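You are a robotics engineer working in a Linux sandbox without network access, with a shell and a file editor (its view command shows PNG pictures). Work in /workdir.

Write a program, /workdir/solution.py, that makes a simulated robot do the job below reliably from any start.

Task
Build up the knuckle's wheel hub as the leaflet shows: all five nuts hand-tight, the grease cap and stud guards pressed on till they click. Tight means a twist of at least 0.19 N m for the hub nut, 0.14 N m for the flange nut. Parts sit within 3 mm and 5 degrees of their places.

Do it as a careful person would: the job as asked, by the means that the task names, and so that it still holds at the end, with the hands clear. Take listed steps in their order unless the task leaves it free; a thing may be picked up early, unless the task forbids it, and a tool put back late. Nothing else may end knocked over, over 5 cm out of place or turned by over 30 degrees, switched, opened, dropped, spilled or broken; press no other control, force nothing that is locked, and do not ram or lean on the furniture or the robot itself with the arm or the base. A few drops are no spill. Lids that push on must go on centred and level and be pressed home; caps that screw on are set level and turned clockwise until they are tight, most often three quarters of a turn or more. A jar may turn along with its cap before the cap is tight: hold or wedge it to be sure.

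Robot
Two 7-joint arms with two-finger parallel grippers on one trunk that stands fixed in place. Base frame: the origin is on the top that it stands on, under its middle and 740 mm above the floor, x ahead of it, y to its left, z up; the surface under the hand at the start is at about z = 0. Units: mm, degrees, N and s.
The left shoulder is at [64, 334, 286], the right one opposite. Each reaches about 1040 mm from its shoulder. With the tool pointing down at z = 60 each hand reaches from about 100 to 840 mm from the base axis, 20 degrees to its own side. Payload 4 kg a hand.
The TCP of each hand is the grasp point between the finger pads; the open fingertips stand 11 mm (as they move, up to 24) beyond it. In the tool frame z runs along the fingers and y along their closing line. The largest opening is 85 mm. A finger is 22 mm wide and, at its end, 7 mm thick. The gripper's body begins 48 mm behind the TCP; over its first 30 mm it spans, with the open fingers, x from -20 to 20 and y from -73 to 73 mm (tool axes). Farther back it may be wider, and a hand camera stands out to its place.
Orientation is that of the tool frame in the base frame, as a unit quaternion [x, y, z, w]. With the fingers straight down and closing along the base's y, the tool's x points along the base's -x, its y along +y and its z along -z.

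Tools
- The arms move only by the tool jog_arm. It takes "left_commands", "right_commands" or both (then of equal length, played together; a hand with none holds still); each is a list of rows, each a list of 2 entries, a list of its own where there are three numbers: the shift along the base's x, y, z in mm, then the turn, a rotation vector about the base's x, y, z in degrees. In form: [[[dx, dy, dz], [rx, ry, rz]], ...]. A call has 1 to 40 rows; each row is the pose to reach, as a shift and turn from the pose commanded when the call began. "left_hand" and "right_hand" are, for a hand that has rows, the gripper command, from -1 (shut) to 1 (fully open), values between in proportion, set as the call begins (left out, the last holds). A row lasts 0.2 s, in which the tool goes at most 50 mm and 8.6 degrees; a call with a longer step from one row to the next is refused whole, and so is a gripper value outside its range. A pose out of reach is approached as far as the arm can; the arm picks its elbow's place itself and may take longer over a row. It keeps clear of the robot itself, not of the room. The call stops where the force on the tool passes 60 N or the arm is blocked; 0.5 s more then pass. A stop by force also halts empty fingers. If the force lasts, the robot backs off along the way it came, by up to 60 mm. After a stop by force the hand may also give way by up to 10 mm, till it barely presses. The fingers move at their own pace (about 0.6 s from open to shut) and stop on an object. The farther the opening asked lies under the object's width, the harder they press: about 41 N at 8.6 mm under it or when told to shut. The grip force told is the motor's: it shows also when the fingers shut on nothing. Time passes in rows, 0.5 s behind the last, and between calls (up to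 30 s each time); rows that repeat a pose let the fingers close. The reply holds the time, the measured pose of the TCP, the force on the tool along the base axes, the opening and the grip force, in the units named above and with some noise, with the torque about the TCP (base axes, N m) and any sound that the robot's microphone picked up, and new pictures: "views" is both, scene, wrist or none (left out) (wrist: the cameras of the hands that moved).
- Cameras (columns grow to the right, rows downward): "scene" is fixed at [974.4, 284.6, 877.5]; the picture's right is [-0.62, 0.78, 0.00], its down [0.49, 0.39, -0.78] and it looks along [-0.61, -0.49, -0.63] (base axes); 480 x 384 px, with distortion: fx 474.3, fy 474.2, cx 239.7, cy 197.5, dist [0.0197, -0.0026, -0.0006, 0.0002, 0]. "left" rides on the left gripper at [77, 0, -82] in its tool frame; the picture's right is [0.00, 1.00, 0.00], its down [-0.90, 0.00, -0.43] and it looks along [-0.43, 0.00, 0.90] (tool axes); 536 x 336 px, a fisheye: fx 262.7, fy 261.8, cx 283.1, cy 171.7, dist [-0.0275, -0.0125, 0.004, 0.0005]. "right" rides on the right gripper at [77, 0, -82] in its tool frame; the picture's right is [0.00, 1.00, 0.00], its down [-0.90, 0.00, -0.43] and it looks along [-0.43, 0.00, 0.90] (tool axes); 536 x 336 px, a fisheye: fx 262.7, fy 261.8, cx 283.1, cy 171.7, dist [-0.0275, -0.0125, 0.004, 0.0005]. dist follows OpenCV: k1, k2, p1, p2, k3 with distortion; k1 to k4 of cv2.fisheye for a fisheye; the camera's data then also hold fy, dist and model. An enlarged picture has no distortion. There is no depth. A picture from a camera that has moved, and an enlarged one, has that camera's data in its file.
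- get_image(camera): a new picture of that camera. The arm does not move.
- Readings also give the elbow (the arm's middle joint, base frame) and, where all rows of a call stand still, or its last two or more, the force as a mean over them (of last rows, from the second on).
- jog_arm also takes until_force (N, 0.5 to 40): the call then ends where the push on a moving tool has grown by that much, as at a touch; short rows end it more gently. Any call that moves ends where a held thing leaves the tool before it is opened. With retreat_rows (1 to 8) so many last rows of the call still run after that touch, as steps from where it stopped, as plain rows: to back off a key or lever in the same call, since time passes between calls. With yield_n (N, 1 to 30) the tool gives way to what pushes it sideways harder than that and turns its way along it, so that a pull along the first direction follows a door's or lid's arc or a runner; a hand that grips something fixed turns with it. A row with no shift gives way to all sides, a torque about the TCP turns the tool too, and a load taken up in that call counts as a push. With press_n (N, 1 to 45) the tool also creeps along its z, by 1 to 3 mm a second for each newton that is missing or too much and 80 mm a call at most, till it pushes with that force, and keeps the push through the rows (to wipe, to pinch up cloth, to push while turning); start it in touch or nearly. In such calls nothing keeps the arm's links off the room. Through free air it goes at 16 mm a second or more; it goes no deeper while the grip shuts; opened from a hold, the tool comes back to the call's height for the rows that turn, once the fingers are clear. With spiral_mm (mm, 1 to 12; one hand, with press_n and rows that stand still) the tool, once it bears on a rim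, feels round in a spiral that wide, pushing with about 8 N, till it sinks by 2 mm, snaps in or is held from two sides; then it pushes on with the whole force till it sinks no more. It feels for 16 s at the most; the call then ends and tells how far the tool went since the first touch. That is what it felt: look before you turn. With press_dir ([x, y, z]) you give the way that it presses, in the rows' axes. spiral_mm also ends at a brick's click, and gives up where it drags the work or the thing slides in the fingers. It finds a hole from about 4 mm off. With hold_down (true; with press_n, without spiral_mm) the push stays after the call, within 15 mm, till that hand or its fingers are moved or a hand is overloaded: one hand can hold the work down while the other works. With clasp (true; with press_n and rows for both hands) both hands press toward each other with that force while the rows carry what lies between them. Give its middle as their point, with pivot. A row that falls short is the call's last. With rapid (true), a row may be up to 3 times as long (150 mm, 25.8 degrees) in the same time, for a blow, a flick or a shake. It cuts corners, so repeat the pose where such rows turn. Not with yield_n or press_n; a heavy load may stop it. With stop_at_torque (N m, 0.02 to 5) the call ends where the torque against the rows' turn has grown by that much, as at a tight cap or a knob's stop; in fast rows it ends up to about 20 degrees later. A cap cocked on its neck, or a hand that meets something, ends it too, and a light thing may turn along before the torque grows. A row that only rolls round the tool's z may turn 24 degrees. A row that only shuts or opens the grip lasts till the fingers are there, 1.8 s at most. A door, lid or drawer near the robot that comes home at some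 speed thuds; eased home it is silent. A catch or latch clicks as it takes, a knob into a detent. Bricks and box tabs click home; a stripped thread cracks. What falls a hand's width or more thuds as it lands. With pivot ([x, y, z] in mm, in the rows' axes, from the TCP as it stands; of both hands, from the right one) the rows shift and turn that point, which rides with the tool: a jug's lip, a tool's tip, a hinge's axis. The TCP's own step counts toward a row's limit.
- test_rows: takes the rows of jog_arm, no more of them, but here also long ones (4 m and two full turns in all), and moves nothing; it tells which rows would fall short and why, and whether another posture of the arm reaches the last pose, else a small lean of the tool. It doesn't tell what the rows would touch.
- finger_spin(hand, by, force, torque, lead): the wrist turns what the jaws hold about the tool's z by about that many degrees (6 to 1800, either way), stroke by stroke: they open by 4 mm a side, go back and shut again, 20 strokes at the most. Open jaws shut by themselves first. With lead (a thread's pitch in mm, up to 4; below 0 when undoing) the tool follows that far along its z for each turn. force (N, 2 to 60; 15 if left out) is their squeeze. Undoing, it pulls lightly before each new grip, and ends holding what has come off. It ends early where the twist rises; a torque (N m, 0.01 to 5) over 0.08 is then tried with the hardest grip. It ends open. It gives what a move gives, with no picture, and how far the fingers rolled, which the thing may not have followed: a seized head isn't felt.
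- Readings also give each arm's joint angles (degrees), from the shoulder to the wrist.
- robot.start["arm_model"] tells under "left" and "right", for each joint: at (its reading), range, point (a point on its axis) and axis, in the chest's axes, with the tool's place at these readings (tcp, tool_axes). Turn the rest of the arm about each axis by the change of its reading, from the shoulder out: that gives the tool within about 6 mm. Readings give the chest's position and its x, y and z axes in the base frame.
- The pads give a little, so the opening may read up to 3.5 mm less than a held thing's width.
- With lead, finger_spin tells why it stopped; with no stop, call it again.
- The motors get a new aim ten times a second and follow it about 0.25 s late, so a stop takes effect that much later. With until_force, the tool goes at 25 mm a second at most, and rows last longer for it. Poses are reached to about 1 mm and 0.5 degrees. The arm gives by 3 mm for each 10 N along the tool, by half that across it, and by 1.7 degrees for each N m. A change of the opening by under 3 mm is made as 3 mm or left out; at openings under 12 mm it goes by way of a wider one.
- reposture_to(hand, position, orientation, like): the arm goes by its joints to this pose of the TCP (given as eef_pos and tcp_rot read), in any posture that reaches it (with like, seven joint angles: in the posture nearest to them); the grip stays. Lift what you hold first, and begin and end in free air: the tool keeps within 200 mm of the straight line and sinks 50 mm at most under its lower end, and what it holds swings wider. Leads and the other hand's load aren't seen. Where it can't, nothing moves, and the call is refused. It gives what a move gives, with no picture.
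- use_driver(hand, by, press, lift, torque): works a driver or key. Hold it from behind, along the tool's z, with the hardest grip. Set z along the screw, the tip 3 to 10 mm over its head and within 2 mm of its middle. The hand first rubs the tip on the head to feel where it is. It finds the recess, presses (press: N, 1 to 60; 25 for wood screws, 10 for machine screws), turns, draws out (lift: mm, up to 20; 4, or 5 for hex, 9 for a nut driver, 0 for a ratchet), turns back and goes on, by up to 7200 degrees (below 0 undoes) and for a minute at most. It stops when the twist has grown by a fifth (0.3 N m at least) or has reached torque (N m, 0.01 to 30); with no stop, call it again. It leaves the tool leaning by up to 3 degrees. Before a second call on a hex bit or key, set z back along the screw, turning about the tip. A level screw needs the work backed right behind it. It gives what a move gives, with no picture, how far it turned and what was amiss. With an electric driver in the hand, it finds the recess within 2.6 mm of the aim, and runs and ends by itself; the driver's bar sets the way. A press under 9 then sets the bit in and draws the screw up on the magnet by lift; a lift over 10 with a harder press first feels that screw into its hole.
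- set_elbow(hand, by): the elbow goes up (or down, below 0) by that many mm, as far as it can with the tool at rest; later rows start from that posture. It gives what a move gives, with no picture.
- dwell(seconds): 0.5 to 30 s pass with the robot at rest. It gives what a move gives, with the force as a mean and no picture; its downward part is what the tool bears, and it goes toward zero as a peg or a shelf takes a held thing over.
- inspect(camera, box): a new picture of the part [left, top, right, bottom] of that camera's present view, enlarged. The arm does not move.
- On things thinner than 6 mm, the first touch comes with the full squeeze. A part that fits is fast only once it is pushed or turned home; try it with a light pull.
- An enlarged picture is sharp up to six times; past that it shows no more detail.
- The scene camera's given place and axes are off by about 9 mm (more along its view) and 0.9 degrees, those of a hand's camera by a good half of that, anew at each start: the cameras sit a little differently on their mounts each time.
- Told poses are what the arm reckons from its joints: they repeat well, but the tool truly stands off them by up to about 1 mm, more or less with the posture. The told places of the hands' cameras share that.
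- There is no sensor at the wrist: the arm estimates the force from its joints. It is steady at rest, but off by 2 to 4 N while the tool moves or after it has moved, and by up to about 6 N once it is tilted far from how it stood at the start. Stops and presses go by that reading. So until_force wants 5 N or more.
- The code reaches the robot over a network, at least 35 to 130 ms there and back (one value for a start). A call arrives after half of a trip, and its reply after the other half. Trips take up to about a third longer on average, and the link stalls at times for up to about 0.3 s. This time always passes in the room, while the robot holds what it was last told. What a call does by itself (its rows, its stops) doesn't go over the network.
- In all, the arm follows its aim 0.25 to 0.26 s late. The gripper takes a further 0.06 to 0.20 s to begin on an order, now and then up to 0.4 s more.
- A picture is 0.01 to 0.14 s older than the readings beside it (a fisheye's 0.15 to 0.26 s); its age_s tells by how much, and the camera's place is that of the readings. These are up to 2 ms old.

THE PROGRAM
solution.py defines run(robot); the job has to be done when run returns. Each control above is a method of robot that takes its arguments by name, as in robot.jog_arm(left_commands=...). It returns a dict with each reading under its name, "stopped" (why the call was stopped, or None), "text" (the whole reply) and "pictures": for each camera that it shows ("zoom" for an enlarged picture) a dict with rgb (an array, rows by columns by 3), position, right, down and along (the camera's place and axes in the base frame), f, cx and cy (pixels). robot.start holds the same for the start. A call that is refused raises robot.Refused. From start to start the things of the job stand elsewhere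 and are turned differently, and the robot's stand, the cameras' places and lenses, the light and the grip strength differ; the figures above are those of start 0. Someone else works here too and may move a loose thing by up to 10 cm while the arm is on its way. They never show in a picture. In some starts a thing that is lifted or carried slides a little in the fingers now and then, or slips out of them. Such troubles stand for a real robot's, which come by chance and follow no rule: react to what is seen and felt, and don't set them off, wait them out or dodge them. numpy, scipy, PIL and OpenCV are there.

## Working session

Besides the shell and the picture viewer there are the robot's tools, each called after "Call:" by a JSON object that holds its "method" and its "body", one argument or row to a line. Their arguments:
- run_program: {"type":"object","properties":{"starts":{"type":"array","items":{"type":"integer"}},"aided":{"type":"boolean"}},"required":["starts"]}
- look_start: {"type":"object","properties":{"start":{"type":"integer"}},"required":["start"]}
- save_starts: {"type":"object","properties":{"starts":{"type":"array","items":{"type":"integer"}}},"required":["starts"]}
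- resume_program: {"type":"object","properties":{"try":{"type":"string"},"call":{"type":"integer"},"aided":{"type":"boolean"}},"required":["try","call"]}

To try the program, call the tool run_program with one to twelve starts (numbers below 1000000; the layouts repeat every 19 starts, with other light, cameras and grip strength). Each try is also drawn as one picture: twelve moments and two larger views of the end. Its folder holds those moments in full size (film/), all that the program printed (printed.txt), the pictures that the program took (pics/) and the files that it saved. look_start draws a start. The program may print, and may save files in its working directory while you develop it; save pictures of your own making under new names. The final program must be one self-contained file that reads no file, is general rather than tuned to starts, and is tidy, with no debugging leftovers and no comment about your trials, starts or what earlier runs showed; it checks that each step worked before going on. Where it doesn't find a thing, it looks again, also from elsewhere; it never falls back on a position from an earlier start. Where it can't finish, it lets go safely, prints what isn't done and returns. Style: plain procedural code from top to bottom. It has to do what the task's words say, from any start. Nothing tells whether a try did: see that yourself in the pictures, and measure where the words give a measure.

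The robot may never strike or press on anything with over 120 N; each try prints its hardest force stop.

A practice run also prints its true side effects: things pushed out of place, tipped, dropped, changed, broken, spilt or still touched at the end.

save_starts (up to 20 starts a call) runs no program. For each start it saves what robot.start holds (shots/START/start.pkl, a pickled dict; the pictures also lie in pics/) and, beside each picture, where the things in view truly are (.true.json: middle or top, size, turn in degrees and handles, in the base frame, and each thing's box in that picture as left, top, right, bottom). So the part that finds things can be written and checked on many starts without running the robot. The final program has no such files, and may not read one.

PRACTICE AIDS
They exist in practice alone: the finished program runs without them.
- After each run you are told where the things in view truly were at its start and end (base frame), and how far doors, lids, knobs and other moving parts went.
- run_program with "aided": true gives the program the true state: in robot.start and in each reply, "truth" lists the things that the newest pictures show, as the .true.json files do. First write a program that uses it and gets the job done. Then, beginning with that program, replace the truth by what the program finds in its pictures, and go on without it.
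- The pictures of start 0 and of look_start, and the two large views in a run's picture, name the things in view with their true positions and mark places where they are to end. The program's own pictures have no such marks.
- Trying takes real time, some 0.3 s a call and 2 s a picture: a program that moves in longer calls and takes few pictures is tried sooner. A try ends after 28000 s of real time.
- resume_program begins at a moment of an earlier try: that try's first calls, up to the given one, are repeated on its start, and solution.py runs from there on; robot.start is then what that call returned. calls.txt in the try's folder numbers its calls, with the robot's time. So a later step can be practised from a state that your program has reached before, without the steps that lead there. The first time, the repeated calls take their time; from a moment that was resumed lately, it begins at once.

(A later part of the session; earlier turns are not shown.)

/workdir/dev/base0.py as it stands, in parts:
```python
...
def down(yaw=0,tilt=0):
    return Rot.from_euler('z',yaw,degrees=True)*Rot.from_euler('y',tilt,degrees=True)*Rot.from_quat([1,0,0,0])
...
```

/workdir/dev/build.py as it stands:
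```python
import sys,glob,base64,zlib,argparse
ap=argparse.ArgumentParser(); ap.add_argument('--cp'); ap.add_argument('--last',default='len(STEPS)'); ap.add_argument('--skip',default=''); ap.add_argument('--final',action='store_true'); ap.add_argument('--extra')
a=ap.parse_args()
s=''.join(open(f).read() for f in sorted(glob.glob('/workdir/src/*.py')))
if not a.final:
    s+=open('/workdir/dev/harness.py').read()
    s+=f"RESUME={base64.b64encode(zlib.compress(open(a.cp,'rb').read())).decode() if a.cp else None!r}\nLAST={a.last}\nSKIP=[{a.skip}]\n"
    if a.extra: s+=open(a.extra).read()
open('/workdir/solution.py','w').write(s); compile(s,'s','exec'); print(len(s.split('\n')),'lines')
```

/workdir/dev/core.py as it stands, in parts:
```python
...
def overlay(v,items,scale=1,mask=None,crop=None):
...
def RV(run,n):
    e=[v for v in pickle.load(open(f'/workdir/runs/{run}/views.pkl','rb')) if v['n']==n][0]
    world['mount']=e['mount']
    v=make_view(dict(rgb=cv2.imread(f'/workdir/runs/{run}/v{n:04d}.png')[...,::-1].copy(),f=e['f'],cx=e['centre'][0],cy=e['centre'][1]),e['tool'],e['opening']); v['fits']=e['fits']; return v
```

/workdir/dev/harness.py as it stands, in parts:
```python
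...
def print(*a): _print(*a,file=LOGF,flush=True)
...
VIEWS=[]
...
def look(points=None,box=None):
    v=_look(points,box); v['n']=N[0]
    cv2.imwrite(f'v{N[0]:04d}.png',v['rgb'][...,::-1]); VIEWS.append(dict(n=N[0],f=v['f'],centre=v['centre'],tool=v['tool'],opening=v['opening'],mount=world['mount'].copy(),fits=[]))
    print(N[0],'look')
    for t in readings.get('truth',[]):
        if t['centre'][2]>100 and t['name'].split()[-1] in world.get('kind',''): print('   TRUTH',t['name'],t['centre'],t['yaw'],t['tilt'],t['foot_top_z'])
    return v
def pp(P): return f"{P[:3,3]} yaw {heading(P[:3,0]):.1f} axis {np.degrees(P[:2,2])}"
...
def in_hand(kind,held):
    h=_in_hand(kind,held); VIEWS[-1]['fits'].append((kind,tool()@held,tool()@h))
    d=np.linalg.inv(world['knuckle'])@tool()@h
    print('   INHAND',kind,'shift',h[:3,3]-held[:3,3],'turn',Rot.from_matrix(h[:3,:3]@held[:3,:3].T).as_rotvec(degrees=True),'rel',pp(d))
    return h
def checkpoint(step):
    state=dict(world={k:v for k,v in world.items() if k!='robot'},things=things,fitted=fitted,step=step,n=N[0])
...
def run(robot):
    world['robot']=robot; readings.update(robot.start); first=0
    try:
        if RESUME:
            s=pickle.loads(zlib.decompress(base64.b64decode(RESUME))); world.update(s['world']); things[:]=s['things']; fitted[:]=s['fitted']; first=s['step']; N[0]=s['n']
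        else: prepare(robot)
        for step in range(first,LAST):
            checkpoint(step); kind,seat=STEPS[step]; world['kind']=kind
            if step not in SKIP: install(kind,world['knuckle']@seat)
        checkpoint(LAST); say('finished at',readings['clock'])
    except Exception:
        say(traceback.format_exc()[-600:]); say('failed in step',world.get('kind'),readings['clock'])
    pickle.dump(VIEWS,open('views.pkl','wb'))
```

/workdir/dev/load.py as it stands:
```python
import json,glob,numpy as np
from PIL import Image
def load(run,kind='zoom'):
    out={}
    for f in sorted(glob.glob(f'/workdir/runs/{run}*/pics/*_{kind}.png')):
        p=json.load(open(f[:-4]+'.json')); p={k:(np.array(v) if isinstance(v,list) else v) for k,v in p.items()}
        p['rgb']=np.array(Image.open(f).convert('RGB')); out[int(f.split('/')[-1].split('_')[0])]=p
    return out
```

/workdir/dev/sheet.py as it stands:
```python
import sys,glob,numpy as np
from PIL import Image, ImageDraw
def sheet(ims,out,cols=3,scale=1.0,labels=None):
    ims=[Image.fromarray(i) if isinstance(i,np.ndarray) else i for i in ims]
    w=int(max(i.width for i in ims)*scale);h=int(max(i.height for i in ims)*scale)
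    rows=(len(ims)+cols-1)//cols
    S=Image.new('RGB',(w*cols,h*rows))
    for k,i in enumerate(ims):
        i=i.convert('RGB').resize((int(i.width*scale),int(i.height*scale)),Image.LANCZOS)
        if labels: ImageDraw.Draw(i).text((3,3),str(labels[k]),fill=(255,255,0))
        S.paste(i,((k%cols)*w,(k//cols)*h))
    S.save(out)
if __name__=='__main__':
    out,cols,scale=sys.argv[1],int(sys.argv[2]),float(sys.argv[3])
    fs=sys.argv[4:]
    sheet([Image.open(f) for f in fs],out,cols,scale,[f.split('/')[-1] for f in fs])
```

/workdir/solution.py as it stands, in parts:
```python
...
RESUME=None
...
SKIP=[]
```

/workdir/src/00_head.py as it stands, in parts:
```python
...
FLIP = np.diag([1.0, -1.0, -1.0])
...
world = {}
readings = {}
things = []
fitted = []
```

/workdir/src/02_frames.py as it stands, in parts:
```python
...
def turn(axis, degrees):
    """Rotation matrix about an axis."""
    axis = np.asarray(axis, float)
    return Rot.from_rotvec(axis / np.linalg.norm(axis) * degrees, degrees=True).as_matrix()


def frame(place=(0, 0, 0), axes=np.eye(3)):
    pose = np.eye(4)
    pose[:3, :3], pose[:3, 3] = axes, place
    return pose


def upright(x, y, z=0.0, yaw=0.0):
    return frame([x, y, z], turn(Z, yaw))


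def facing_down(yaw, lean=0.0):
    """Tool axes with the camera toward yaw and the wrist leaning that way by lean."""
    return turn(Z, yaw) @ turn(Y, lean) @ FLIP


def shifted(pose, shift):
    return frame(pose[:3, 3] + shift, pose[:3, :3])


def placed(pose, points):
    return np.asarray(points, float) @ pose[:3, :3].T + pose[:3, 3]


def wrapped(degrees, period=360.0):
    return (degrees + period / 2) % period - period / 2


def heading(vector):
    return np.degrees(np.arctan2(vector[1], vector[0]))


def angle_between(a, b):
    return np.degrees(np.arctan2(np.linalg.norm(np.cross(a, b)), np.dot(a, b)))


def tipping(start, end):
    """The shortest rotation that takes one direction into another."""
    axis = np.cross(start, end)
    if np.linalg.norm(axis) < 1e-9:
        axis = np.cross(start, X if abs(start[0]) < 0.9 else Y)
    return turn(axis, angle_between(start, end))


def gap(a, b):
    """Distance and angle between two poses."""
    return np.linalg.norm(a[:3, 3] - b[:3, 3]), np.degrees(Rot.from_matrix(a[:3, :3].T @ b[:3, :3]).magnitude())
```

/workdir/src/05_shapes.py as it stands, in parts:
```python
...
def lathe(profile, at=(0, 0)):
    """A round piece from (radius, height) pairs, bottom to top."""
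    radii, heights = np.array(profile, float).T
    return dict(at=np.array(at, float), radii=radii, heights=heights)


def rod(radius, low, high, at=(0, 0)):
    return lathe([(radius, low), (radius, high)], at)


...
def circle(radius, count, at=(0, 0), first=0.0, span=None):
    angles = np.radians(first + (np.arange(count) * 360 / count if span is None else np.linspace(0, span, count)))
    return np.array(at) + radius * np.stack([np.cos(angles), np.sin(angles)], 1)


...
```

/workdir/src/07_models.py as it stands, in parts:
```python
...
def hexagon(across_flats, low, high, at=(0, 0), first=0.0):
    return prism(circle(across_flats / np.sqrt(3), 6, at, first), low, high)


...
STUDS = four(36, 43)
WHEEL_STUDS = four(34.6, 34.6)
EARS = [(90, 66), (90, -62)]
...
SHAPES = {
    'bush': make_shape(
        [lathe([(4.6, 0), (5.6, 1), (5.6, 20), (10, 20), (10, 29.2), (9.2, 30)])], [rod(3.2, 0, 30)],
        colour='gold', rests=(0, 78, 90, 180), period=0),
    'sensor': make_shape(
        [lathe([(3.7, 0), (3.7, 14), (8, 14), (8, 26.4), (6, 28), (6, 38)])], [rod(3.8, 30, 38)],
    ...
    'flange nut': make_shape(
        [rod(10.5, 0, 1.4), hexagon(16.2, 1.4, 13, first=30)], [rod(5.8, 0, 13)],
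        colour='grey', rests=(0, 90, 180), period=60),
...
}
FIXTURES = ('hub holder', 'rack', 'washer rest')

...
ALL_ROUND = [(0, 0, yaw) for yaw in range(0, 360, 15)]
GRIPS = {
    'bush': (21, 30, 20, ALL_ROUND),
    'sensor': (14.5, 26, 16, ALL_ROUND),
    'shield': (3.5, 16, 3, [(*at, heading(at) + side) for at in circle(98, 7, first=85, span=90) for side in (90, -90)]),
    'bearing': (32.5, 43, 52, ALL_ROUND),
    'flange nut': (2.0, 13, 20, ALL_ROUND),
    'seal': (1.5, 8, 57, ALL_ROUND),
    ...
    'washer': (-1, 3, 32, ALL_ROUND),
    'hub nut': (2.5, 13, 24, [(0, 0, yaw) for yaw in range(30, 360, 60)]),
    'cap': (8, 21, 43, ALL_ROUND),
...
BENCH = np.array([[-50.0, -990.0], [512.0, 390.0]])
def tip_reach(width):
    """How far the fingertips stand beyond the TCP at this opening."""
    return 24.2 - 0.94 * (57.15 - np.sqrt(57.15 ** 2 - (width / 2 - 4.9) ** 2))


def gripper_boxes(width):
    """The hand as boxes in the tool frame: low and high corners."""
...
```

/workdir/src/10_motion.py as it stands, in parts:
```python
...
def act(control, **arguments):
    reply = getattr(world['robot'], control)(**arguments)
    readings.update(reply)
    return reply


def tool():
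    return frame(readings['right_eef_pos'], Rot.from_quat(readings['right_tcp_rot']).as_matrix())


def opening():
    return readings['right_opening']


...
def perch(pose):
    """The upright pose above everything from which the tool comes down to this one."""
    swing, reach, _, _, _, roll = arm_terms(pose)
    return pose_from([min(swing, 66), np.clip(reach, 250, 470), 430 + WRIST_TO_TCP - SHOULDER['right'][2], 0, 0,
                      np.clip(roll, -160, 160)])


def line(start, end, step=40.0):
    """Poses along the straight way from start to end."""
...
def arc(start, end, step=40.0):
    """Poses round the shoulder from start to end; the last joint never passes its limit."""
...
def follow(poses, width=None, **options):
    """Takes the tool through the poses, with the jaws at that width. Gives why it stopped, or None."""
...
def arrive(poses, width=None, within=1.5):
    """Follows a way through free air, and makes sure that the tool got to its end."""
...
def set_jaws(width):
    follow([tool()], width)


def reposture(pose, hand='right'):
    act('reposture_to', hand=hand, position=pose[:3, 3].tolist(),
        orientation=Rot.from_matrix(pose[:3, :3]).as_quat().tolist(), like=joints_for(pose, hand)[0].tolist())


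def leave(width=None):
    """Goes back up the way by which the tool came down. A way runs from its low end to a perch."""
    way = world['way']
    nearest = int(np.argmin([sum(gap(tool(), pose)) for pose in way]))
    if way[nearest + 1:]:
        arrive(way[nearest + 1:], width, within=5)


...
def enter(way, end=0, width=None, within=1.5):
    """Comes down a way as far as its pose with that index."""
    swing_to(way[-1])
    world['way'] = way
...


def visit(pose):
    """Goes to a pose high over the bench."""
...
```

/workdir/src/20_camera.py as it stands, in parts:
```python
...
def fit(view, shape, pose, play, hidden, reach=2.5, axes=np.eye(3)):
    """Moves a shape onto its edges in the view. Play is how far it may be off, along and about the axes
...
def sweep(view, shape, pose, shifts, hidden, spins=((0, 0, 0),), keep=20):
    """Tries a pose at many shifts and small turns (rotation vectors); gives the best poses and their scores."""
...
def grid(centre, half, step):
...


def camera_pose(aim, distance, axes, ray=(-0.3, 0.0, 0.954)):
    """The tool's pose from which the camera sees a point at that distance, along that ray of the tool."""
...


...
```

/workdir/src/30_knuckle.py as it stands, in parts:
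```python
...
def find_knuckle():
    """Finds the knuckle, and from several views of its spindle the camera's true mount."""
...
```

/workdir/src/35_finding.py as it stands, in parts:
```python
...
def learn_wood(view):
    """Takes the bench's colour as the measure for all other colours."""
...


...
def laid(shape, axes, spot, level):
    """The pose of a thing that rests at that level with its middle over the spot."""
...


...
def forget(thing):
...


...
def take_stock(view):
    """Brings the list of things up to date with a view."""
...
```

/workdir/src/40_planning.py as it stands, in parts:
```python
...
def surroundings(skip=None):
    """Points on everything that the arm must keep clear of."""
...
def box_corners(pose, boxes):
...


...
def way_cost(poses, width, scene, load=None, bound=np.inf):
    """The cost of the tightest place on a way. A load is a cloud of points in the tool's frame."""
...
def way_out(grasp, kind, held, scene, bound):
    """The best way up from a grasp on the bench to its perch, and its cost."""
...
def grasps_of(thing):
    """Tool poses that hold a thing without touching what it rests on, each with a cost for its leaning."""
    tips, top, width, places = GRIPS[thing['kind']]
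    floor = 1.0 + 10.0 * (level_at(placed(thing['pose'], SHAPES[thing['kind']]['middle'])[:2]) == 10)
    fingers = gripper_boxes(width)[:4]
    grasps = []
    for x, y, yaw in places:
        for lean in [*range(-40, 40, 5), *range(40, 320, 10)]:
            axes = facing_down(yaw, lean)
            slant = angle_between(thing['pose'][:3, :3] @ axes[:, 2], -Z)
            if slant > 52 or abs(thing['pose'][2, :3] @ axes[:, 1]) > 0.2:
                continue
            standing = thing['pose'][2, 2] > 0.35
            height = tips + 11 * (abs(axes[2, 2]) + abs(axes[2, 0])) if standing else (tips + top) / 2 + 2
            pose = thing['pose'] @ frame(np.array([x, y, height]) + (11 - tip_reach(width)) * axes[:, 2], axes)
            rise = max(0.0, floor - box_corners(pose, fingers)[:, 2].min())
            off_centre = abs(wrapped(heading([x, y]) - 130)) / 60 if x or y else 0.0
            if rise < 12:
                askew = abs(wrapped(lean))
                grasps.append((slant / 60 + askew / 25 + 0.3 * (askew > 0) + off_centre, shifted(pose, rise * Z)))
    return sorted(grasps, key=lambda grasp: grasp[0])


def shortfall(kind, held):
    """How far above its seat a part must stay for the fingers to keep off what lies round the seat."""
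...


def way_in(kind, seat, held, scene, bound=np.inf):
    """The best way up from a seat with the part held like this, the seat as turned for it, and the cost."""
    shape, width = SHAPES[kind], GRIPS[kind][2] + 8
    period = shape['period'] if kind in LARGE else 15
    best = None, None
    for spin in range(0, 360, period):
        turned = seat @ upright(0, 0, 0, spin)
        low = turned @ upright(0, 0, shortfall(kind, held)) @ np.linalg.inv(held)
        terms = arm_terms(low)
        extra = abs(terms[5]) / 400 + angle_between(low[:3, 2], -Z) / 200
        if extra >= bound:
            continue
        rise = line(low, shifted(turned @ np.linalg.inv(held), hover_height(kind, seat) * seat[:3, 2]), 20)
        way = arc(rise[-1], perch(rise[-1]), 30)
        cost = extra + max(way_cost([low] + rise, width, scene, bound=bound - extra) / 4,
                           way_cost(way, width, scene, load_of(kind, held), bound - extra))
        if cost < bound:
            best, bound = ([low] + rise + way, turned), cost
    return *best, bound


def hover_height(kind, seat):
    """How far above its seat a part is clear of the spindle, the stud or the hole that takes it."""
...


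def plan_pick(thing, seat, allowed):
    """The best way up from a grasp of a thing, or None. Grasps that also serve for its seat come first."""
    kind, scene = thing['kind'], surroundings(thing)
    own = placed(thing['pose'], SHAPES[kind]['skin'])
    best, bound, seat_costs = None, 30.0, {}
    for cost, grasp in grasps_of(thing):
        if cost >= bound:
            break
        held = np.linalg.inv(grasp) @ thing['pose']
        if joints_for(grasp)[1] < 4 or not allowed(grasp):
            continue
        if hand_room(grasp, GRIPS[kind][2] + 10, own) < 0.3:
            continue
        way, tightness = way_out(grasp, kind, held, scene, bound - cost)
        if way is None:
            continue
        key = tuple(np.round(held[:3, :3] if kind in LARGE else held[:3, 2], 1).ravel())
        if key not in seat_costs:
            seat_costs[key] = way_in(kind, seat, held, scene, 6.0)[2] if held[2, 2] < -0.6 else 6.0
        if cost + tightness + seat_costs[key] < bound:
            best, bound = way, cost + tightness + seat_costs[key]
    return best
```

View /tmp/s.png

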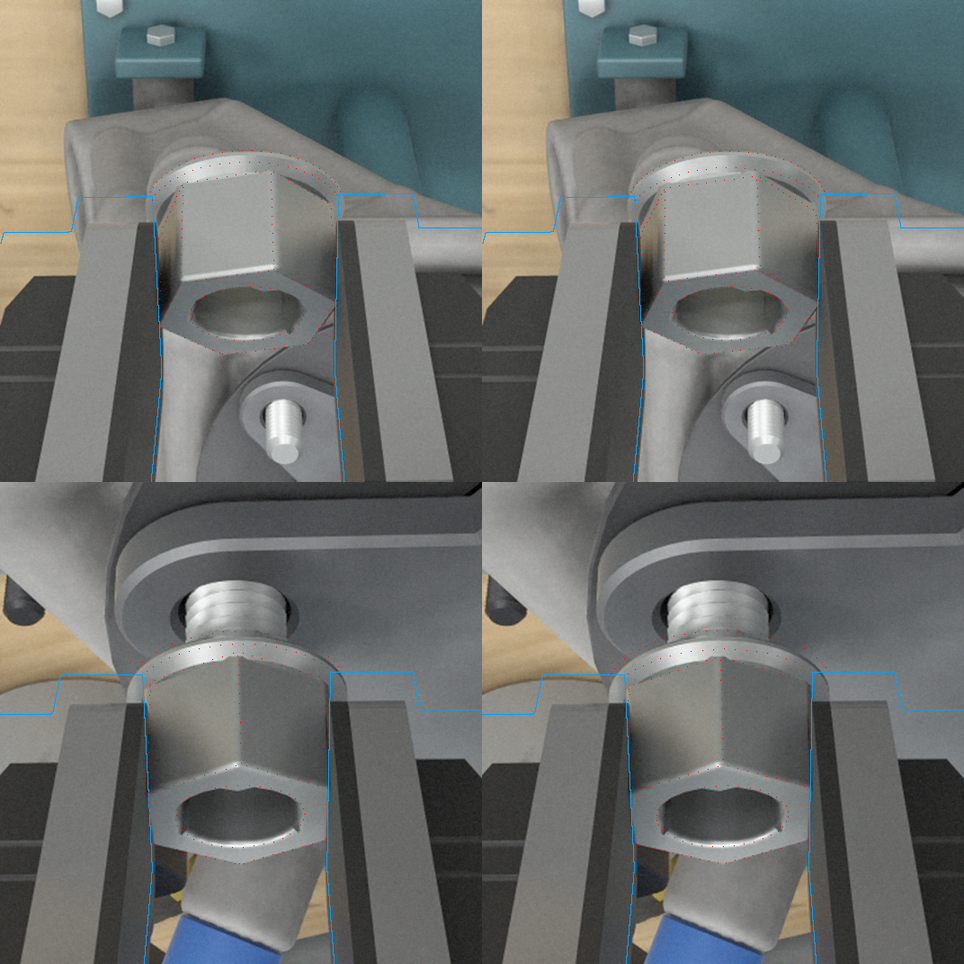

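```bash
cd /workdir; python3 - <<'EOF'
p='/workdir/src/07_models.py'; s=open(p).read()
s=s.replace("[rod(10.5, 0, 1.4), hexagon(16.2, 1.4, 13, first=30)], [rod(5.8, 0, 13)],","[lathe([(10.5, 0), (10.5, 0.5), (8.4, 2.4)]), hexagon(16.6, 1.5, 13, first=30)], [rod(6, 0, 13)],")
s=s.replace("'hub nut': (2.5, 13, 24, [(0, 0, yaw) for yaw in range(30, 360, 60)]),","'hub nut': (2.5, 13, 26, ALL_ROUND),")
s=s.replace("'flange nut': (2.0, 13, 20","'flange nut': (2.5, 13, 19")
open(p,'w').write(s)
p='/workdir/src/40_planning.py'; s=open(p).read()
s=s.replace("""            off_centre = abs(wrapped(heading([x, y]) - 130)) / 60 if x or y else 0.0
            if rise < 12:
                askew = abs(wrapped(lean))
                grasps.append((slant / 60 + askew / 25 + 0.3 * (askew > 0) + off_centre, shifted(pose, rise * Z)))""",
"""            off_centre = abs(wrapped(heading([x, y]) - 130)) / 60 if x or y else 0.0
            off_flats = abs(wrapped(yaw - 30, 60)) / 30 if thing['kind'] in NUTS else 0.0
            askew = abs(wrapped(lean))
            if rise < 12:
                cost = slant / 60 + askew / 25 + 0.3 * (askew > 0) + off_centre + off_flats
                grasps.append((cost, shifted(pose, rise * Z)))""")
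s=s.replace("""def plan_pick(thing, seat, allowed):
    \"\"\"The best way up from a grasp of a thing, or None. Grasps that also serve for its seat come first.\"\"\"""",
"""def plan_pick(thing, seat, allowed):
    \"\"\"The best way up from a grasp of a thing, or None. Grasps that also serve for its seat (if any) come first.\"\"\"""")
s=s.replace("""        if key not in seat_costs:
            seat_costs[key] = way_in(kind, seat, held, scene, 6.0)[2] if held[2, 2] < -0.6 else 6.0
""","""        if key not in seat_costs:
            seat_costs[key] = 0.0 if seat is None else way_in(kind, seat, held, scene)[2]
""")
s=s.replace("def way_in(kind, seat, held, scene, bound=np.inf):","def way_in(kind, seat, held, scene):")
s=s.replace("""    best = None, None
    for spin in range(0, 360, period):""","""    best, bound = (None, None), 6.0
    for spin in range(0, 360, period) if held[2, 2] < -0.6 else ():""")
s+='''

def plan_set_down(kind, held):
    """The way up from a free spot of the bench where the held part can rest as upright as may be, or None."""
    shape, scene = SHAPES[kind], surroundings()
    spots = np.array([(x, y) for x in range(160, 440, 25) for y in range(-760, 260, 25)], float)
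    room = np.minimum(cKDTree(scene['points'][:, :2]).query(spots)[0], BENCH[1, 0] - spots[:, 0])
    fingers = box_corners(np.linalg.inv(held), gripper_boxes(GRIPS[kind][2] + 10)[:4])
    level = tipping(held[:3, 2], np.cross(Y, np.cross(held[:3, 2], Y))) @ held[:3, :3]
    for tilt in sorted({*shape['rests'], *(-t for t in shape['rests'])}, key=abs):
        axes = FLIP @ tipping(level[:, 2], -Z) @ level
        axes = turn(Y, tilt) @ axes
        if (axes @ held[2, :3])[2] > -0.55:
            continue
        sunk = (shape['hull'] @ axes[2]).min() - (fingers @ axes[2]).min()
        for spot in spots[np.argsort(-room)[:60:6]] if sunk < 6 else ():
            for yaw in range(0, 360, 30):
                pose = laid(shape, turn(Z, yaw) @ axes, spot, max(0.0, sunk))
                way = way_out(pose @ np.linalg.inv(held), kind, held, scene, 0.3)[0]
                if way:
                    return way
    return None
'''
open(p,'w').write(s)
p='/workdir/src/07_models.py'; s=open(p).read()
s=s.replace("FIXTURES = (","NUTS = ('flange nut', 'hub nut')\nFIXTURES = (")
open(p,'w').write(s)
EOF
cat > src/50_steps.py <<'EOF'


# ---------------------------------------------------------------- the leaflet's steps

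# The parts in their order, each with its seat in the knuckle's frame; a guard's seat is in the hub's frame.
HUB_SEAT = upright(0, 0, 208)
STEPS = ([('bush', upright(*at, 205)) for at in EARS]
         + [('sensor', frame([-41, 87, 237], turn(Z, 114.5) @ turn(Y, 31)) @ upright(0, 0, -19)),
            ('shield', upright(0, 0, 229, 90)), ('bearing', upright(0, 0, 207, 90))]
         + [('flange nut', upright(*at, 237.3)) for at in STUDS]
         + [('seal', upright(0, 0, 247)), ('hub', HUB_SEAT), ('washer', upright(0, 0, 270)),
            ('hub nut', upright(0, 0, 275)), ('cap', upright(0, 0, 270))]
         + [('guard', upright(*at, 54)) for at in WHEEL_STUDS])
SUNK = {'bush': 20, 'sensor': 14, 'bearing': 25, 'hub': 46}
THREAD = {'flange nut': 9.0, 'hub nut': 9.0}
TORQUE = {'flange nut': 0.25, 'hub nut': 0.3}
CLICKING = ('cap', 'guard')
SOFT_GRIP = {'seal': 54}


# ---------------------------------------------------------------- searching

# Places of the hand (x, y, z, turn, lean) from which its camera sees the whole bench.
SURVEY = [(480, -300, 400, 5, 5), (330, -560, 400, -40, 0), (400, -640, 400, -45, 0), (190, -640, 400, -70, 0),
          (190, -270, 400, 100, 0), (180, -90, 400, 60, 0), (170, 130, 400, 75, 0), (410, 110, 390, 52, 0),
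          (430, -60, 400, 35, 0), (300, -90, 360, 80, 15)]


def survey_poses():
    return [frame([x, y, z], facing_down(yaw, lean)) for x, y, z, yaw, lean in SURVEY]


def side_poses():
    """Poses that look at the bench from other sides, and under the knuckle."""
    scene = surroundings()
    poses = [camera_pose(np.r_[at, 0], 470, facing_down(heading(at - world['knuckle'][:2, 3]), 15))
             for at in circle(100, 8, world['knuckle'][:2, 3])]
    poses += [frame([x, y, z], facing_down(yaw - 70, 10)) for x, y, z, yaw, _ in SURVEY]
    return [pose for pose in poses if way_cost([pose] + arc(pose, perch(pose)), 85, scene) < 0.1]


def scan(pose):
    visit(pose)
    take_stock(look(box=[173, 0, 393, 210]))


def loose(kind):
    return [thing for thing in things if thing['kind'] == kind]


def missing(kind):
    """How many parts of this kind are neither fitted nor known to lie on the bench."""
    return sum(step[0] == kind for step in STEPS) - sum(part['kind'] == kind for part in things + fitted)


def search(kind):
    """Looks over the bench, from near the hand outward, till no part of this kind is missing."""
    here = tool()[:2, 3]
    for poses in (survey_poses, side_poses):
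        for pose in sorted(poses(), key=lambda pose: np.linalg.norm(pose[:2, 3] - here)) if missing(kind) > 0 else ():
            scan(pose)
            if missing(kind) <= 0:
                return


# ---------------------------------------------------------------- taking a part and setting it down

def surround(kind, pose, margin):
    """Points round a part, for framing a picture."""
    hull = SHAPES[kind]['hull']
    hull = placed(pose, hull[np.hypot(hull[:, 0], hull[:, 1]) < 70])
    return np.vstack([hull + margin * side for side in (X, Y, -X, -Y)])


def holds(kind):
    width = GRIPS[kind][2]
    return readings['right_gripper_force'] > 3 and max(1.5, width - 6) < opening() < width + 4


def grip(kind, pose):
    """Shuts the fingers on a part at that pose. Gives its pose in the tool's frame."""
    set_jaws(SOFT_GRIP.get(kind, 0))
    if not holds(kind):
        set_jaws(GRIPS[kind][2] + 10)
        raise RuntimeError(f'the {kind} is not in the fingers')
    held = np.linalg.inv(tool()) @ pose
    if kind != 'shield':
        held[1, 3] -= placed(held, GRIPS[kind][1] * Z)[1]
    world['held'] = kind, held
    return held


def release(kind):
    set_jaws(GRIPS[kind][2] + 8)
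    world['held'] = None


def pick(thing, seat, way):
    """Takes a thing off the bench and up to a perch, after a close look on the way down."""
    kind, first = thing['kind'], way[0]
    enter(way, next(k for k, pose in enumerate(way) if gap(pose, first)[0] > 75), GRIPS[kind][2] + 10, within=5)
    take_stock(look(surround(kind, thing['pose'], 45)))
    if not any(thing is other for other in loose(kind)):
        raise RuntimeError(f'the {kind} is no longer where it was')
    way = plan_pick(thing, seat, lambda grasp: max(gap(grasp, first)) < 22)
    if way is None:
        raise RuntimeError(f'the {kind} does not lie as it seemed')
    world['way'] = way
    join = min(range(3, len(way)), key=lambda k: sum(gap(way[k], tool())))
    arrive(way[join:1:-1], within=1.0)
    thing['sharpness'] = 0.0
    world['barred'].append(way[0])
    if follow(line(way[2], way[0], 4) + way[:1], until_force=14):
        raise RuntimeError(f'the fingers touched something at the {kind}')
    held = grip(kind, thing['pose'])
    forget(thing)
    leave()
    return held


def in_hand(kind, held):
    """Where the part truly sits in the hand. Its distance from the camera is believed only if clearly changed."""
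    shape, hand = SHAPES[kind], tool()
    if not holds(kind):
        raise RuntimeError(f'the {kind} has slipped out')
    before = hand @ held
    view = look(surround(kind, before, 14))
    shifts = grid([0, 0], 9, 0.75)[:, [0, 2, 1]] @ hand[:3, :3].T
    twists = range(-30, 30, 10) if kind in NUTS else (0,)
    spins = [tilt * hand[:3, 1] + twist * before[:3, 2] for tilt in range(-15, 16, 3) for twist in twists]
    guesses = [before] + sweep(view, shape, before, shifts, view['fingers'], spins)[0][::5]
    fits = [fit(view, shape, guess, [2, 0.3, 1.5, 0.5, 3, 3], view['fingers'], 1.5, hand[:3, :3]) for guess in guesses]
    pose, agreement = max(fits, key=lambda result: result[1] - 0.01 * gap(result[0], before)[0])
    ray = placed(pose, shape['middle']) - view['pose'][:3, 3]
    ray /= np.linalg.norm(ray)
    doubt = np.clip((placed(pose, shape['middle']) - placed(before, shape['middle'])) @ ray, -1.2, 1.2)
    held = np.linalg.inv(hand) @ shifted(pose, -doubt * ray)
    world['held'] = kind, held
    world['agreement'] = agreement
    return held


def set_down(kind, held):
    """Lays the held part on a free spot of the bench."""
    leave()
    held = in_hand(kind, held)
    way = plan_set_down(kind, held)
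    if way is None:
        raise RuntimeError(f'there is no room to set the {kind} down')
    enter(way, 2)
    follow(line(way[2], shifted(way[0], -2 * Z), 3), until_force=8)
    things.append(dict(kind=kind, pose=tool() @ held, score=1.3, sharpness=0.0))
    release(kind)
    leave()


def fetch(kind, seat):
    """Picks up a part of this kind. Where none can be grasped, it moves a neighbour aside and gives None."""
    search(kind)
    if not loose(kind):
        raise RuntimeError(f'no {kind} is to be seen')

    def untried(grasp):
        return sum(max(gap(grasp, other)) < 10 for other in world['barred']) < 2

    for thing in sorted(loose(kind), key=lambda thing: -thing['pose'][2, 2].round(1)):
        way = plan_pick(thing, seat, untried)
        if way:
            return pick(thing, seat, way)
    others = [other for other in things if other['kind'] in GRIPS and other is not thing]
    for other in sorted(others, key=lambda other: gap(other['pose'], thing['pose'])[0])[:2]:
        way = gap(other['pose'], thing['pose'])[0] < 160 and plan_pick(other, None, untried)
        if way:
            return set_down(other['kind'], pick(other, None, way))
    thing['sharpness'] = 0.0
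    for pose in sorted(side_poses(), key=lambda pose: gap(pose, thing['pose'])[0])[:2]:
        scan(pose)
    raise RuntimeError(f'there is no way to grasp the {kind}')


# ---------------------------------------------------------------- fitting a part

def standing(seat, pose):
    """How far a part stands above its seat and beside it, and by how much it is tilted."""
    offset = placed(np.linalg.inv(seat), pose[:3, 3])
    return offset[2], np.hypot(*offset[:2]), angle_between(seat[:3, 2], pose[:3, 2])


def on_seat(kind, seat):
    """Looks at a seat. Gives the pose of the part that stands on or over it, or None."""
    shape = dict(SHAPES[kind], sunk=SUNK.get(kind, -1))
    eye = camera_pose(placed(seat, shape['middle']), 200, facing_down(0, 10))
    visit(shifted(eye, max(0.0, 345 - eye[2, 3]) * Z))
    view = look(surround(kind, seat, 25))
    shifts = np.vstack([grid([0, 0], 1.5, 0.75) + height * Z for height in np.arange(-3, 28, 0.75)]) @ seat[:3, :3].T
    twists = range(-30, 30, 6) if kind in NUTS else range(-45, 45, 3) if kind == 'hub' else (0,)
    guesses = [seat] + sweep(view, shape, seat, shifts, view['fingers'], np.outer(twists, seat[:3, 2]), 60)[0][::10]
    fits = [fit(view, shape, guess, [1, 1, 2, 2, 2, 4], view['fingers'], 1.5) for guess in guesses]
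    pose, agreement = max(fits, key=lambda result: result[1])
    world['agreement'] = agreement
    return pose if agreement > 0.3 else None


def insert(kind, seat, held):
    """Lowers the held part onto its seat, feeling for the hole where it catches. Gives the part's pose."""
    axis = seat[:3, 2]
    goal = max(shortfall(kind, held), THREAD.get(kind, 0.0))
    for _ in range(3):
        hover = shifted(seat, hover_height(kind, seat) * axis)
        arrive(line(tool(), hover @ np.linalg.inv(held), 15), within=5)
        held = in_hand(kind, held)
        arrive([hover @ np.linalg.inv(held)] * 2, within=1.0)
        for feel in (True, False):
            height = standing(seat, tool() @ held)[0]
            follow(line(tool(), shifted(tool(), (goal - 4 - height) * axis), 3.5), until_force=10)
            held = in_hand(kind, held)
            if standing(seat, tool() @ held)[0] < goal + (6 if kind in CLICKING else 2):
                return tool() @ held
            if feel:
                follow([tool()] * 2, press_n=12, spiral_mm=4, press_dir=(-axis).tolist())
    raise RuntimeError(f'the {kind} does not go onto its seat')


def place(kind, seat, held):
    """Carries the held part to its seat and lets go of it there. Gives its pose, or None if it needs another grasp."""
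    held = in_hand(kind, held)
    way, seat, _ = way_in(kind, seat, held, surroundings())
    if way is None:
        return set_down(kind, held)
    hover = shifted(seat, hover_height(kind, seat) * seat[:3, 2]) @ np.linalg.inv(held)
    enter(way, min(range(len(way)), key=lambda k: gap(way[k], hover)[0]), within=5)
    world['visited'] = True
    pose = insert(kind, seat, held)
    if kind in CLICKING:
        press_home(seat, 25)
    release(kind)
    return pose


def come_straight(kind, pose, tips, width):
    """Brings the hand along its axis to a part on the knuckle, with the fingertips at that height on it."""
    x, y, yaw = GRIPS[kind][3][len(GRIPS[kind][3]) // 2]
    held = np.linalg.inv(frame([x, y, tips + tip_reach(width)], facing_down(yaw)))
    way = way_in(kind, pose, held, surroundings())[0]
    if way is None:
        raise RuntimeError(f'the hand cannot get at the {kind}')
    enter(way, 1, width, within=1.0)
    return follow(line(way[1], way[0], 4), until_force=12)


def tighten(kind, pose):
    """Runs a nut down its thread till it is hand-tight."""
    if come_straight(kind, pose, 5.5, GRIPS[kind][2] + 9):
        raise RuntimeError(f'the fingers touched something at the {kind}')
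    for _ in range(5):
        if act('finger_spin', hand='right', by=1080, lead=1.5, torque=TORQUE[kind])['stopped']:
            break
    if 'torque asked for' not in readings['text']:
        raise RuntimeError(f'the {kind} does not get tight')


def press_home(seat, force):
    follow([tool()] * 10, press_n=force, press_dir=(-seat[:3, 2]).tolist())


def finish(kind, seat, pose):
    """Does what a part that stands on its seat still needs. Gives its pose if it is then home, else None."""
    if kind in NUTS:
        tighten(kind, frame(pose[:3, 3], seat[:3, :3]))
    elif kind in CLICKING and not world['clicked']:
        come_straight(kind, frame(pose[:3, 3], seat[:3, :3]), SHAPES[kind]['size'][2] + 1, 0)
        press_home(seat, 32)
    pose = on_seat(kind, seat)
    return pose


def recover():
    """Gets the hand back to a perch, and empty."""
    if world['held'] and holds(world['held'][0]):
        set_down(*world['held'])
    world['held'] = None
    leave()


def install(kind, seat):
    """Does one step of the leaflet, beginning anew after whatever goes wrong."""
    world.update(visited=False, clicked=False, barred=[], held=None)
    for _ in range(4):
        try:
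            recover()
            if kind == 'guard':
                seat = on_seat('hub', world['knuckle'] @ HUB_SEAT) @ STEPS[len(fitted)][1]
            pose = None
            if pose is None:
                held = fetch(kind, seat)
                pose = None if held is None else place(kind, seat, held)
            if pose is not None:
                pose = finish(kind, seat, pose)
                fitted.append(dict(kind=kind, pose=seat))
                return
        except (RuntimeError, world['robot'].Refused) as trouble:
            print(f'Trying again: {trouble}.')
    raise RuntimeError(f'the {kind} could not be fitted')


def prepare(robot):
    axes = Rot.from_matrix(np.array([[0, 1, 0], [-0.9033, 0, -0.429], [-0.429, 0, 0.9033]]).T).as_matrix()
    world.update(mount=frame([77, 0, -82], axes), lens=robot.start['pictures']['right'])
    reposture(frame([220, 540, 400], facing_down(55)), 'left')
    reposture(frame([310, -255, 470], facing_down(0)))
    world['way'] = [tool()]
    learn_wood(find_knuckle())
    for pose in survey_poses():
        scan(pose)
EOF
python3 - <<'EOF'
p='/workdir/dev/harness.py'; s=open(p).read()
s=s.replace("""'rel',pp(d))
    return h
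""","""'rel',pp(d),'q %.2f'%world['agreement'])
    return h
_on_seat=on_seat
def on_seat(kind,seat):
    p=_on_seat(kind,seat)
    if p is not None: VIEWS[-1]['fits'].append((kind,seat,p))
    print('   ONSEAT',kind,None if p is None else (pp(np.linalg.inv(world['knuckle'])@p),np.array(standing(seat,p))),'q %.2f'%world['agreement'])
    return p
""")
s=s.replace("if step not in SKIP: install(kind,world['knuckle']@seat)","if step not in SKIP: install(kind,world['knuckle']@seat)\n            else: fitted.append(dict(kind=kind,pose=world['knuckle']@seat))")
s=s.replace("first=s['step']; N[0]=s['n']","first=s['step']; N[0]=s['n']\n        if RESUME: fitted.extend(dict(kind=k,pose=world['knuckle']@q) for k,q in STEPS[len(fitted):first])")
open(p,'w').write(s)
p='/workdir/src/10_motion.py'; s=open(p).read()
s=s.replace("""    readings.update(reply)
    return reply""","""    readings.update(reply)
    if 'click' in reply['text']:
        world['clicked'] = True
    return reply""")
open(p,'w').write(s)
EOF
python3 dev/build.py --cp runs/016_start6/cp09.pkl --skip 16,17
```

```text
1497 lines
```

Call:
{"method": "resume_program", "body": {
  "try": "runs/016_start6",
  "call": 184,
  "aided": true
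}}

```text
start 6: the program ran to its end; ended at 634 s after 41 calls; force stops 0; side effects: kh seal is still touched; picture: runs/017_start6/film.png
truly, at the start (base frame, mm): splash shield middle [217.0, -703.0, 8.0], turned -74.0 degrees; bearing unit middle [419.0, -533.0, 24.0], turned 117.0 degrees; grease seal middle [466.0, -699.0, 4.0], turned 128.0 degrees; wheel hub middle [215.0, -65.0, 42.0], turned 90.0 degrees; hub washer middle [215.0, 85.0, 14.0], turned 90.0 degrees; guide bush middle [91.0, -11.0, 15.0], turned -142.0 degrees; guide bush middle [423.0, -285.0, 15.0], turned -59.0 degrees; speed sensor middle [130.0, -127.0, 19.0], turned 178.0 degrees; flange nut middle [181.0, -163.0, 7.0], turned 113.0 degrees; flange nut middle [354.0, 169.0, 7.0], turned 26.0 degrees; flange nut middle [434.0, -231.0, 7.0], turned -117.0 degrees; flange nut middle [496.0, -240.0, 7.0], turned -155.0 degrees; hub nut middle [414.0, 116.0, 7.0], turned -122.0 degrees; grease cap middle [408.0, -44.0, 12.0], turned 21.0 degrees; stud guard middle [442.0, -368.0, 13.0], turned 137.0 degrees; stud guard middle [459.0, -164.0, 13.0], turned -102.0 degrees
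truly, at the end (base frame, mm): splash shield middle [300.0, -315.0, 237.0], turned 90.0 degrees; bearing unit middle [315.0, -300.0, 231.0], turned 91.0 degrees; grease seal middle [314.0, -299.0, 429.0], turned 128.0 degrees; wheel hub middle [215.0, -65.0, 42.0], turned 90.0 degrees; hub washer middle [215.0, 85.0, 14.0], turned 90.0 degrees; guide bush middle [405.0, -362.0, 220.0], turned -145.0 degrees; guide bush middle [405.0, -234.0, 220.0], turned -58.0 degrees; speed sensor middle [274.0, -213.0, 237.0], turned 80.0 degrees; flange nut middle [181.0, -163.0, 7.0], turned 113.0 degrees; flange nut middle [354.0, 169.0, 7.0], turned 26.0 degrees; flange nut middle [351.0, -257.0, 243.0], turned -143.0 degrees; flange nut middle [496.0, -240.0, 7.0], turned -155.0 degrees; hub nut middle [414.0, 116.0, 7.0], turned -122.0 degrees; grease cap middle [408.0, -44.0, 12.0], turned 21.0 degrees; stud guard middle [442.0, -368.0, 13.0], turned 137.0 degrees; stud guard middle [459.0, -164.0, 13.0], turned -102.0 degrees
Traceback (most recent call last):
  File "solution.py", line 1488, in run
    if step not in SKIP: install(kind,world['knuckle']@seat)
                         ~~~~~~~^^^^^^^^^^^^^^^^^^^^^^^^^^^^
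  File "solution.py", line 1419, in install
    raise RuntimeError(f'the {kind} could not be fitted')
RuntimeError: the seal could not be fitted

failed in step seal 633.4
```

```bash
cd /workdir; cat > dev/tr.sh <<'EOF'
#!/bin/bash
# tr.sh run [from-pattern] [to-pattern]
sed -n "/${2:-.}/,/${3:-NEVER}/p" /workdir/runs/$1/trace.txt | grep -v "^ .*File\|^  *[~^]" | sed "s/the force on the tool changed by as much as was asked.*/FORCE/; s/ (right hand)//; s/'right_hand'/rh/; s/jog_ar/j/; s/  */ /g; s/\[ /[/g; s/ \]/]/g" | cut -c1-190
EOF
chmod +x dev/tr.sh; cat > dev/pics.py <<'EOF'
exec(open('/workdir/dev/core.py').read())
run=sys.argv[1]; ims=[]; ns=list(map(int,sys.argv[2:]))
for n in ns:
    v=RV(run,n); ims.append(overlay(v,[(dict(SHAPES[k],sunk=-1),b) for k,a,b in v['fits']],1))
sheet(ims,'/tmp/s.png',min(3,len(ims)),.75 if len(ims)>2 else 1,ns)
EOF
dev/tr.sh 017_start6 | head -70
```

```text
=== step 9 call 184 wall 302 seal
185 repost 0 t560 [408.4 -646.2 429.6] F [1.7 0.7 0.8] op 25.9 0 q3 2 
186 j 16 {rh: 0.58} t564 [455.8 -689. 113.8] F [2.1 0.2 -0.5] op 66.7 0 q3 2 
187 look
188 j 7 t567 [466. -700. 36.2] F [1.8 -0.6 -0.2] op 66.7 0 q3 1 
189 j 5 {'until_force': 14} t569 [465.7 -698.4 20.9] F [0.2 -0.7 0.9] op 66.7 0 q3 1 
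190 j 1 {rh: 0.27} t570 [465.7 -698.5 21.1] F [0.2 -0.8 1.] op 56.4 10 q3 1 
191 j 23 t575 [407.2 -646.2 429.8] F [1.4 0.6 -0.4] op 56.4 10 q3 2 
192 look
 TRUTH grease seal [407.0, -647.0, 413.0] 128.0 1 [408.0, 417.0]
 INHAND seal shift [0.3 0. 0.3] turn [0. -0.2 -0.] rel [93. -346.3 408.7] yaw 0.1 axis [-0.5 -0.] q 0.63
193 repost 0 t579 [315. -299.1 430.1] F [2.2 0.3 -0.5] op 56.4 10 q3 0 
194 j 5 t580 [314.9 -300.7 320.7] F [0.3 0.1 0.] op 56.4 10 q3 -1 
195 j 1 t581 [313.6 -299.8 321.6] F [0.6 0. -0.9] op 56.4 10 q3 -1 
196 look
 TRUTH grease seal [314.0, -300.0, 302.0] 128.0 0 [298.0, 306.0]
 INHAND seal shift [0.1 0. 2.] turn [-0. -0.6 -0.] rel [-0.7 -0. 298.4] yaw 0.4 axis [0.4 0.3] q 0.62
197 j 2 t582 [314.9 -299.9 323.] F [1.1 0. -0.9] op 56.4 10 q3 -1 
198 j 17 {'until_force': 10} t587 [315.1 -299.8 270.8] F [2.2 -0.1 0.3] op 56.4 10 q3 -1 stopped in row 17: FORCE
199 look
 TRUTH grease seal [315.0, -300.0, 256.0] 128.0 0 [252.0, 260.0]
 INHAND seal shift [-2.5 0. -3.] turn [-0.2 -1. -0.1] rel [-1.5 0.1 250.6] yaw 0.1 axis [0.9 0.] q 0.58
200 j 2 {'press_n': 12, 'spiral_mm': 4, 'press_dir': [-0.0, -0.0, -1.0]} t594 [314. -300.4 264.2] F [1.7 2. 1.1] op 56.4 9 q3 -1 the right tool went since the first touch: [-1.0, -0.7, -5.7]
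201 j 1 {'until_force': 10} t595 [314. -300.4 264.2] F [1. 1.7 3.5] op 56.4 9 q3 -1 
202 look
 TRUTH grease seal [315.0, -300.0, 255.0] 127.0 0 [251.0, 259.0]
 INHAND seal shift [1.1 0. -5.9] turn [-0.1 -0.4 -0.1] rel [-1.4 -0.5 249.9] yaw -0.8 axis [0.9 0.1] q 0.57
203 j 4 t597 [315.4 -299.3 314.1] F [2.6 0.7 -1.8] op 56.4 9 q3 -1 
204 look
 TRUTH grease seal [316.0, -300.0, 304.0] 128.0 1 [300.0, 309.0]
 INHAND seal shift [0. -0. 0.] turn [-0. 0.1 -0.1] rel [0.2 0.6 299.7] yaw 0.2 axis [-0. 0.1] q 0.60
205 j 2 t598 [314.5 -300.4 313.8] F [2.3 0.8 -1.1] op 56.4 9 q3 -1 
206 j 2 t599 [315.9 -300.1 313.7] F [2. 0.6 -0.4] op 56.4 9 q3 -1 
207 j 2 t600 [314.5 -300.3 314.6] F [2.2 0.6 -0.3] op 56.4 9 q3 -1 
208 j 17 {'until_force': 10} t604 [314.7 -300.1 263.6] F [1.4 0.3 2.] op 56.4 8 q3 -1 stopped in row 17: FORCE
209 look
 TRUTH grease seal [316.0, -300.0, 255.0] 128.0 0 [251.0, 259.0]
 INHAND seal shift [-0.3 0. -0.3] turn [-0.1 -1.1 -0.1] rel [-0.8 -0.1 249.5] yaw 0.0 axis [1.1 0.] q 0.56
210 j 2 {'press_n': 12, 'spiral_mm': 4, 'press_dir': [-0.0, -0.0, -1.0]} t614 [315.8 -299.6 257.2] F [2.3 0.3 2.2] op 56.4 8 q3 -2 the right tool went since the first touch: [0.9, 0.5, -6.2]
211 j 1 {'until_force': 10} t615 [315.7 -299.5 257.2] F [2.5 0.3 2.2] op 56.4 8 q3 -2 
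212 look
 TRUTH grease seal [316.0, -300.0, 255.0] 127.0 0 [251.0, 259.0]
 INHAND seal shift [-0.8 -0. -6.7] turn [0.2 0.1 0.3] rel [-0.9 0.4 249.8] yaw -1.2 axis [1. 0.4] q 0.57
213 j 4 t617 [316.9 -299.7 308.] F [2.5 0. -1.] op 56.4 8 q3 -2 
214 look
 TRUTH grease seal [317.0, -300.0, 306.0] 128.0 1 [301.0, 310.0]
 INHAND seal shift [0. -0. -0.] turn [0.1 0. 0.2] rel [0.5 0.2 300.6] yaw -0.3 axis [-0.1 0.1] q 0.59
215 j 2 t618 [315.9 -300.4 306.5] F [1.8 0.7 0.1] op 56.4 8 q3 -1 
216 j 2 t619 [316.7 -299.3 307.7] F [2.1 -0.3 0.2] op 56.4 9 q3 -2 
217 j 17 {'until_force': 10} t623 [316.7 -300. 258.1] F [0.6 0. 1.8] op 55.9 8 q3 -2 stopped in row 17: FORCE
218 look
 TRUTH grease seal [316.0, -300.0, 257.0] 128.0 4 [250.0, 264.0]
 INHAND seal shift [-0.7 0. -0.9] turn [-0.1 -5.3 -0.4] rel [-0.5 -0.1 251.5] yaw 0.6 axis [5.3 0.3] q 0.59
219 j 2 {'press_n': 12, 'spiral_mm': 4, 'press_dir': [-0.0, -0.0, -1.0]} t630 [316.6 -299.4 257.1] F [0.9 -1.8 2.4] op 55.9 8 q3 -2 the right tool went since the first touch: [-0.3, 0.6, -0.
220 j 3 {'until_force': 10} t631 [316.5 -299.4 257.1] F [0.5 -1. 2.] op 55.9 8 q3 -2 stopped in row 3: FORCE
221 look
 TRUTH grease seal [316.0, -300.0, 257.0] 128.0 4 [250.0, 264.0]
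 INHAND seal shift [-0.3 0. -0.7] turn [-0.1 0.1 -0.6] rel [-1. 0.4 251.2] yaw 1.5 axis [5.2 0.7] q 0.59
Trying again: the seal does not go onto its seat.
222 j 7 t633 [314.5 -299.2 430.] F [1.2 1.3 -1.1] op 55.9 9 q3 -2 
223 look
 TRUTH grease seal [314.0, -299.0, 430.0] 128.0 7 [421.0, 438.0]
 INHAND seal shift [0.1 -0. -0.] turn [-0.1 0.4 -0.3] rel [-3.2 0.6 424.2] yaw 1.3 axis [7.4 0.8] q 0.60
Trying again: there is no room to set the seal down.
224 look
 TRUTH grease seal [314.0, -299.0, 429.0] 128.0 7 [421.0, 438.0]
 INHAND seal shift [0.1 -0. -0.] turn [-0. 0.1 -0.1] rel [-3.1 0.7 424.3] yaw 1.4 axis [7.4 0.8] q 0.61
Trying again: there is no room to set the seal down.
225 look
 TRUTH grease seal [314.0, -299.0, 429.0] 128.0 7 [421.0, 438.0]
```

```bash
cd /workdir; python3 - <<'EOF'
p='/workdir/src/40_planning.py'; s=open(p).read()
s=s.replace("""    level = tipping(held[:3, 2], np.cross(Y, np.cross(held[:3, 2], Y))) @ held[:3, :3]
""","")
s=s.replace("""        axes = FLIP @ tipping(level[:, 2], -Z) @ level
        axes = turn(Y, tilt) @ axes
""","""        axes = turn(Y, tilt) @ tipping(FLIP @ held[:3, 2], Z) @ FLIP @ held[:3, :3]
""").replace("if sunk < 6 else","if sunk < 20 else")
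open(p,'w').write(s)
p='/workdir/src/50_steps.py'; s=open(p).read()
s=s.replace("('seal', upright(0, 0, 247))","('seal', upright(0, 0, 251))").replace("HUB_SEAT = upright(0, 0, 208)","HUB_SEAT = upright(0, 0, 212)").replace("('washer', upright(0, 0, 270))","('washer', upright(0, 0, 275))").replace("('hub nut', upright(0, 0, 275)), ('cap', upright(0, 0, 270))","('hub nut', upright(0, 0, 278)), ('cap', upright(0, 0, 274))")
open(p,'w').write(s)
EOF
cat > /tmp/extra.py <<'EOF'
_insert=insert
def insert(kind,seat,held):
    if kind=='seal': return _insert(kind,seat,held)
    axis=seat[:3,2]
    hover = shifted(seat, (hover_height(kind, seat)+4) * axis)
    arrive(line(tool(), hover @ np.linalg.inv(held), 15), within=5)
    held = in_hand(kind, held)
    arrive([hover @ np.linalg.inv(held)] * 2, within=1.0)
    for feel in (True,False):
        height = standing(seat, tool() @ held)[0]
        follow(line(tool(), shifted(tool(), (-10 - height) * axis), 3.5), until_force=10)
        held = in_hand(kind, held)
        if feel and (kind in NUTS or standing(seat, tool() @ held)[0]>3): follow([tool()] * 2, press_n=12, spiral_mm=3, press_dir=(-axis).tolist())
        else: break
    return tool()@held
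_press=press_home
def press_home(seat,f):
    _press(seat,f)
    if world['held']: in_hand(*world['held'])
EOF
python3 dev/build.py --cp runs/016_start6/cp09.pkl --skip 16,17 --extra /tmp/extra.py
```

```text
1514 lines
```

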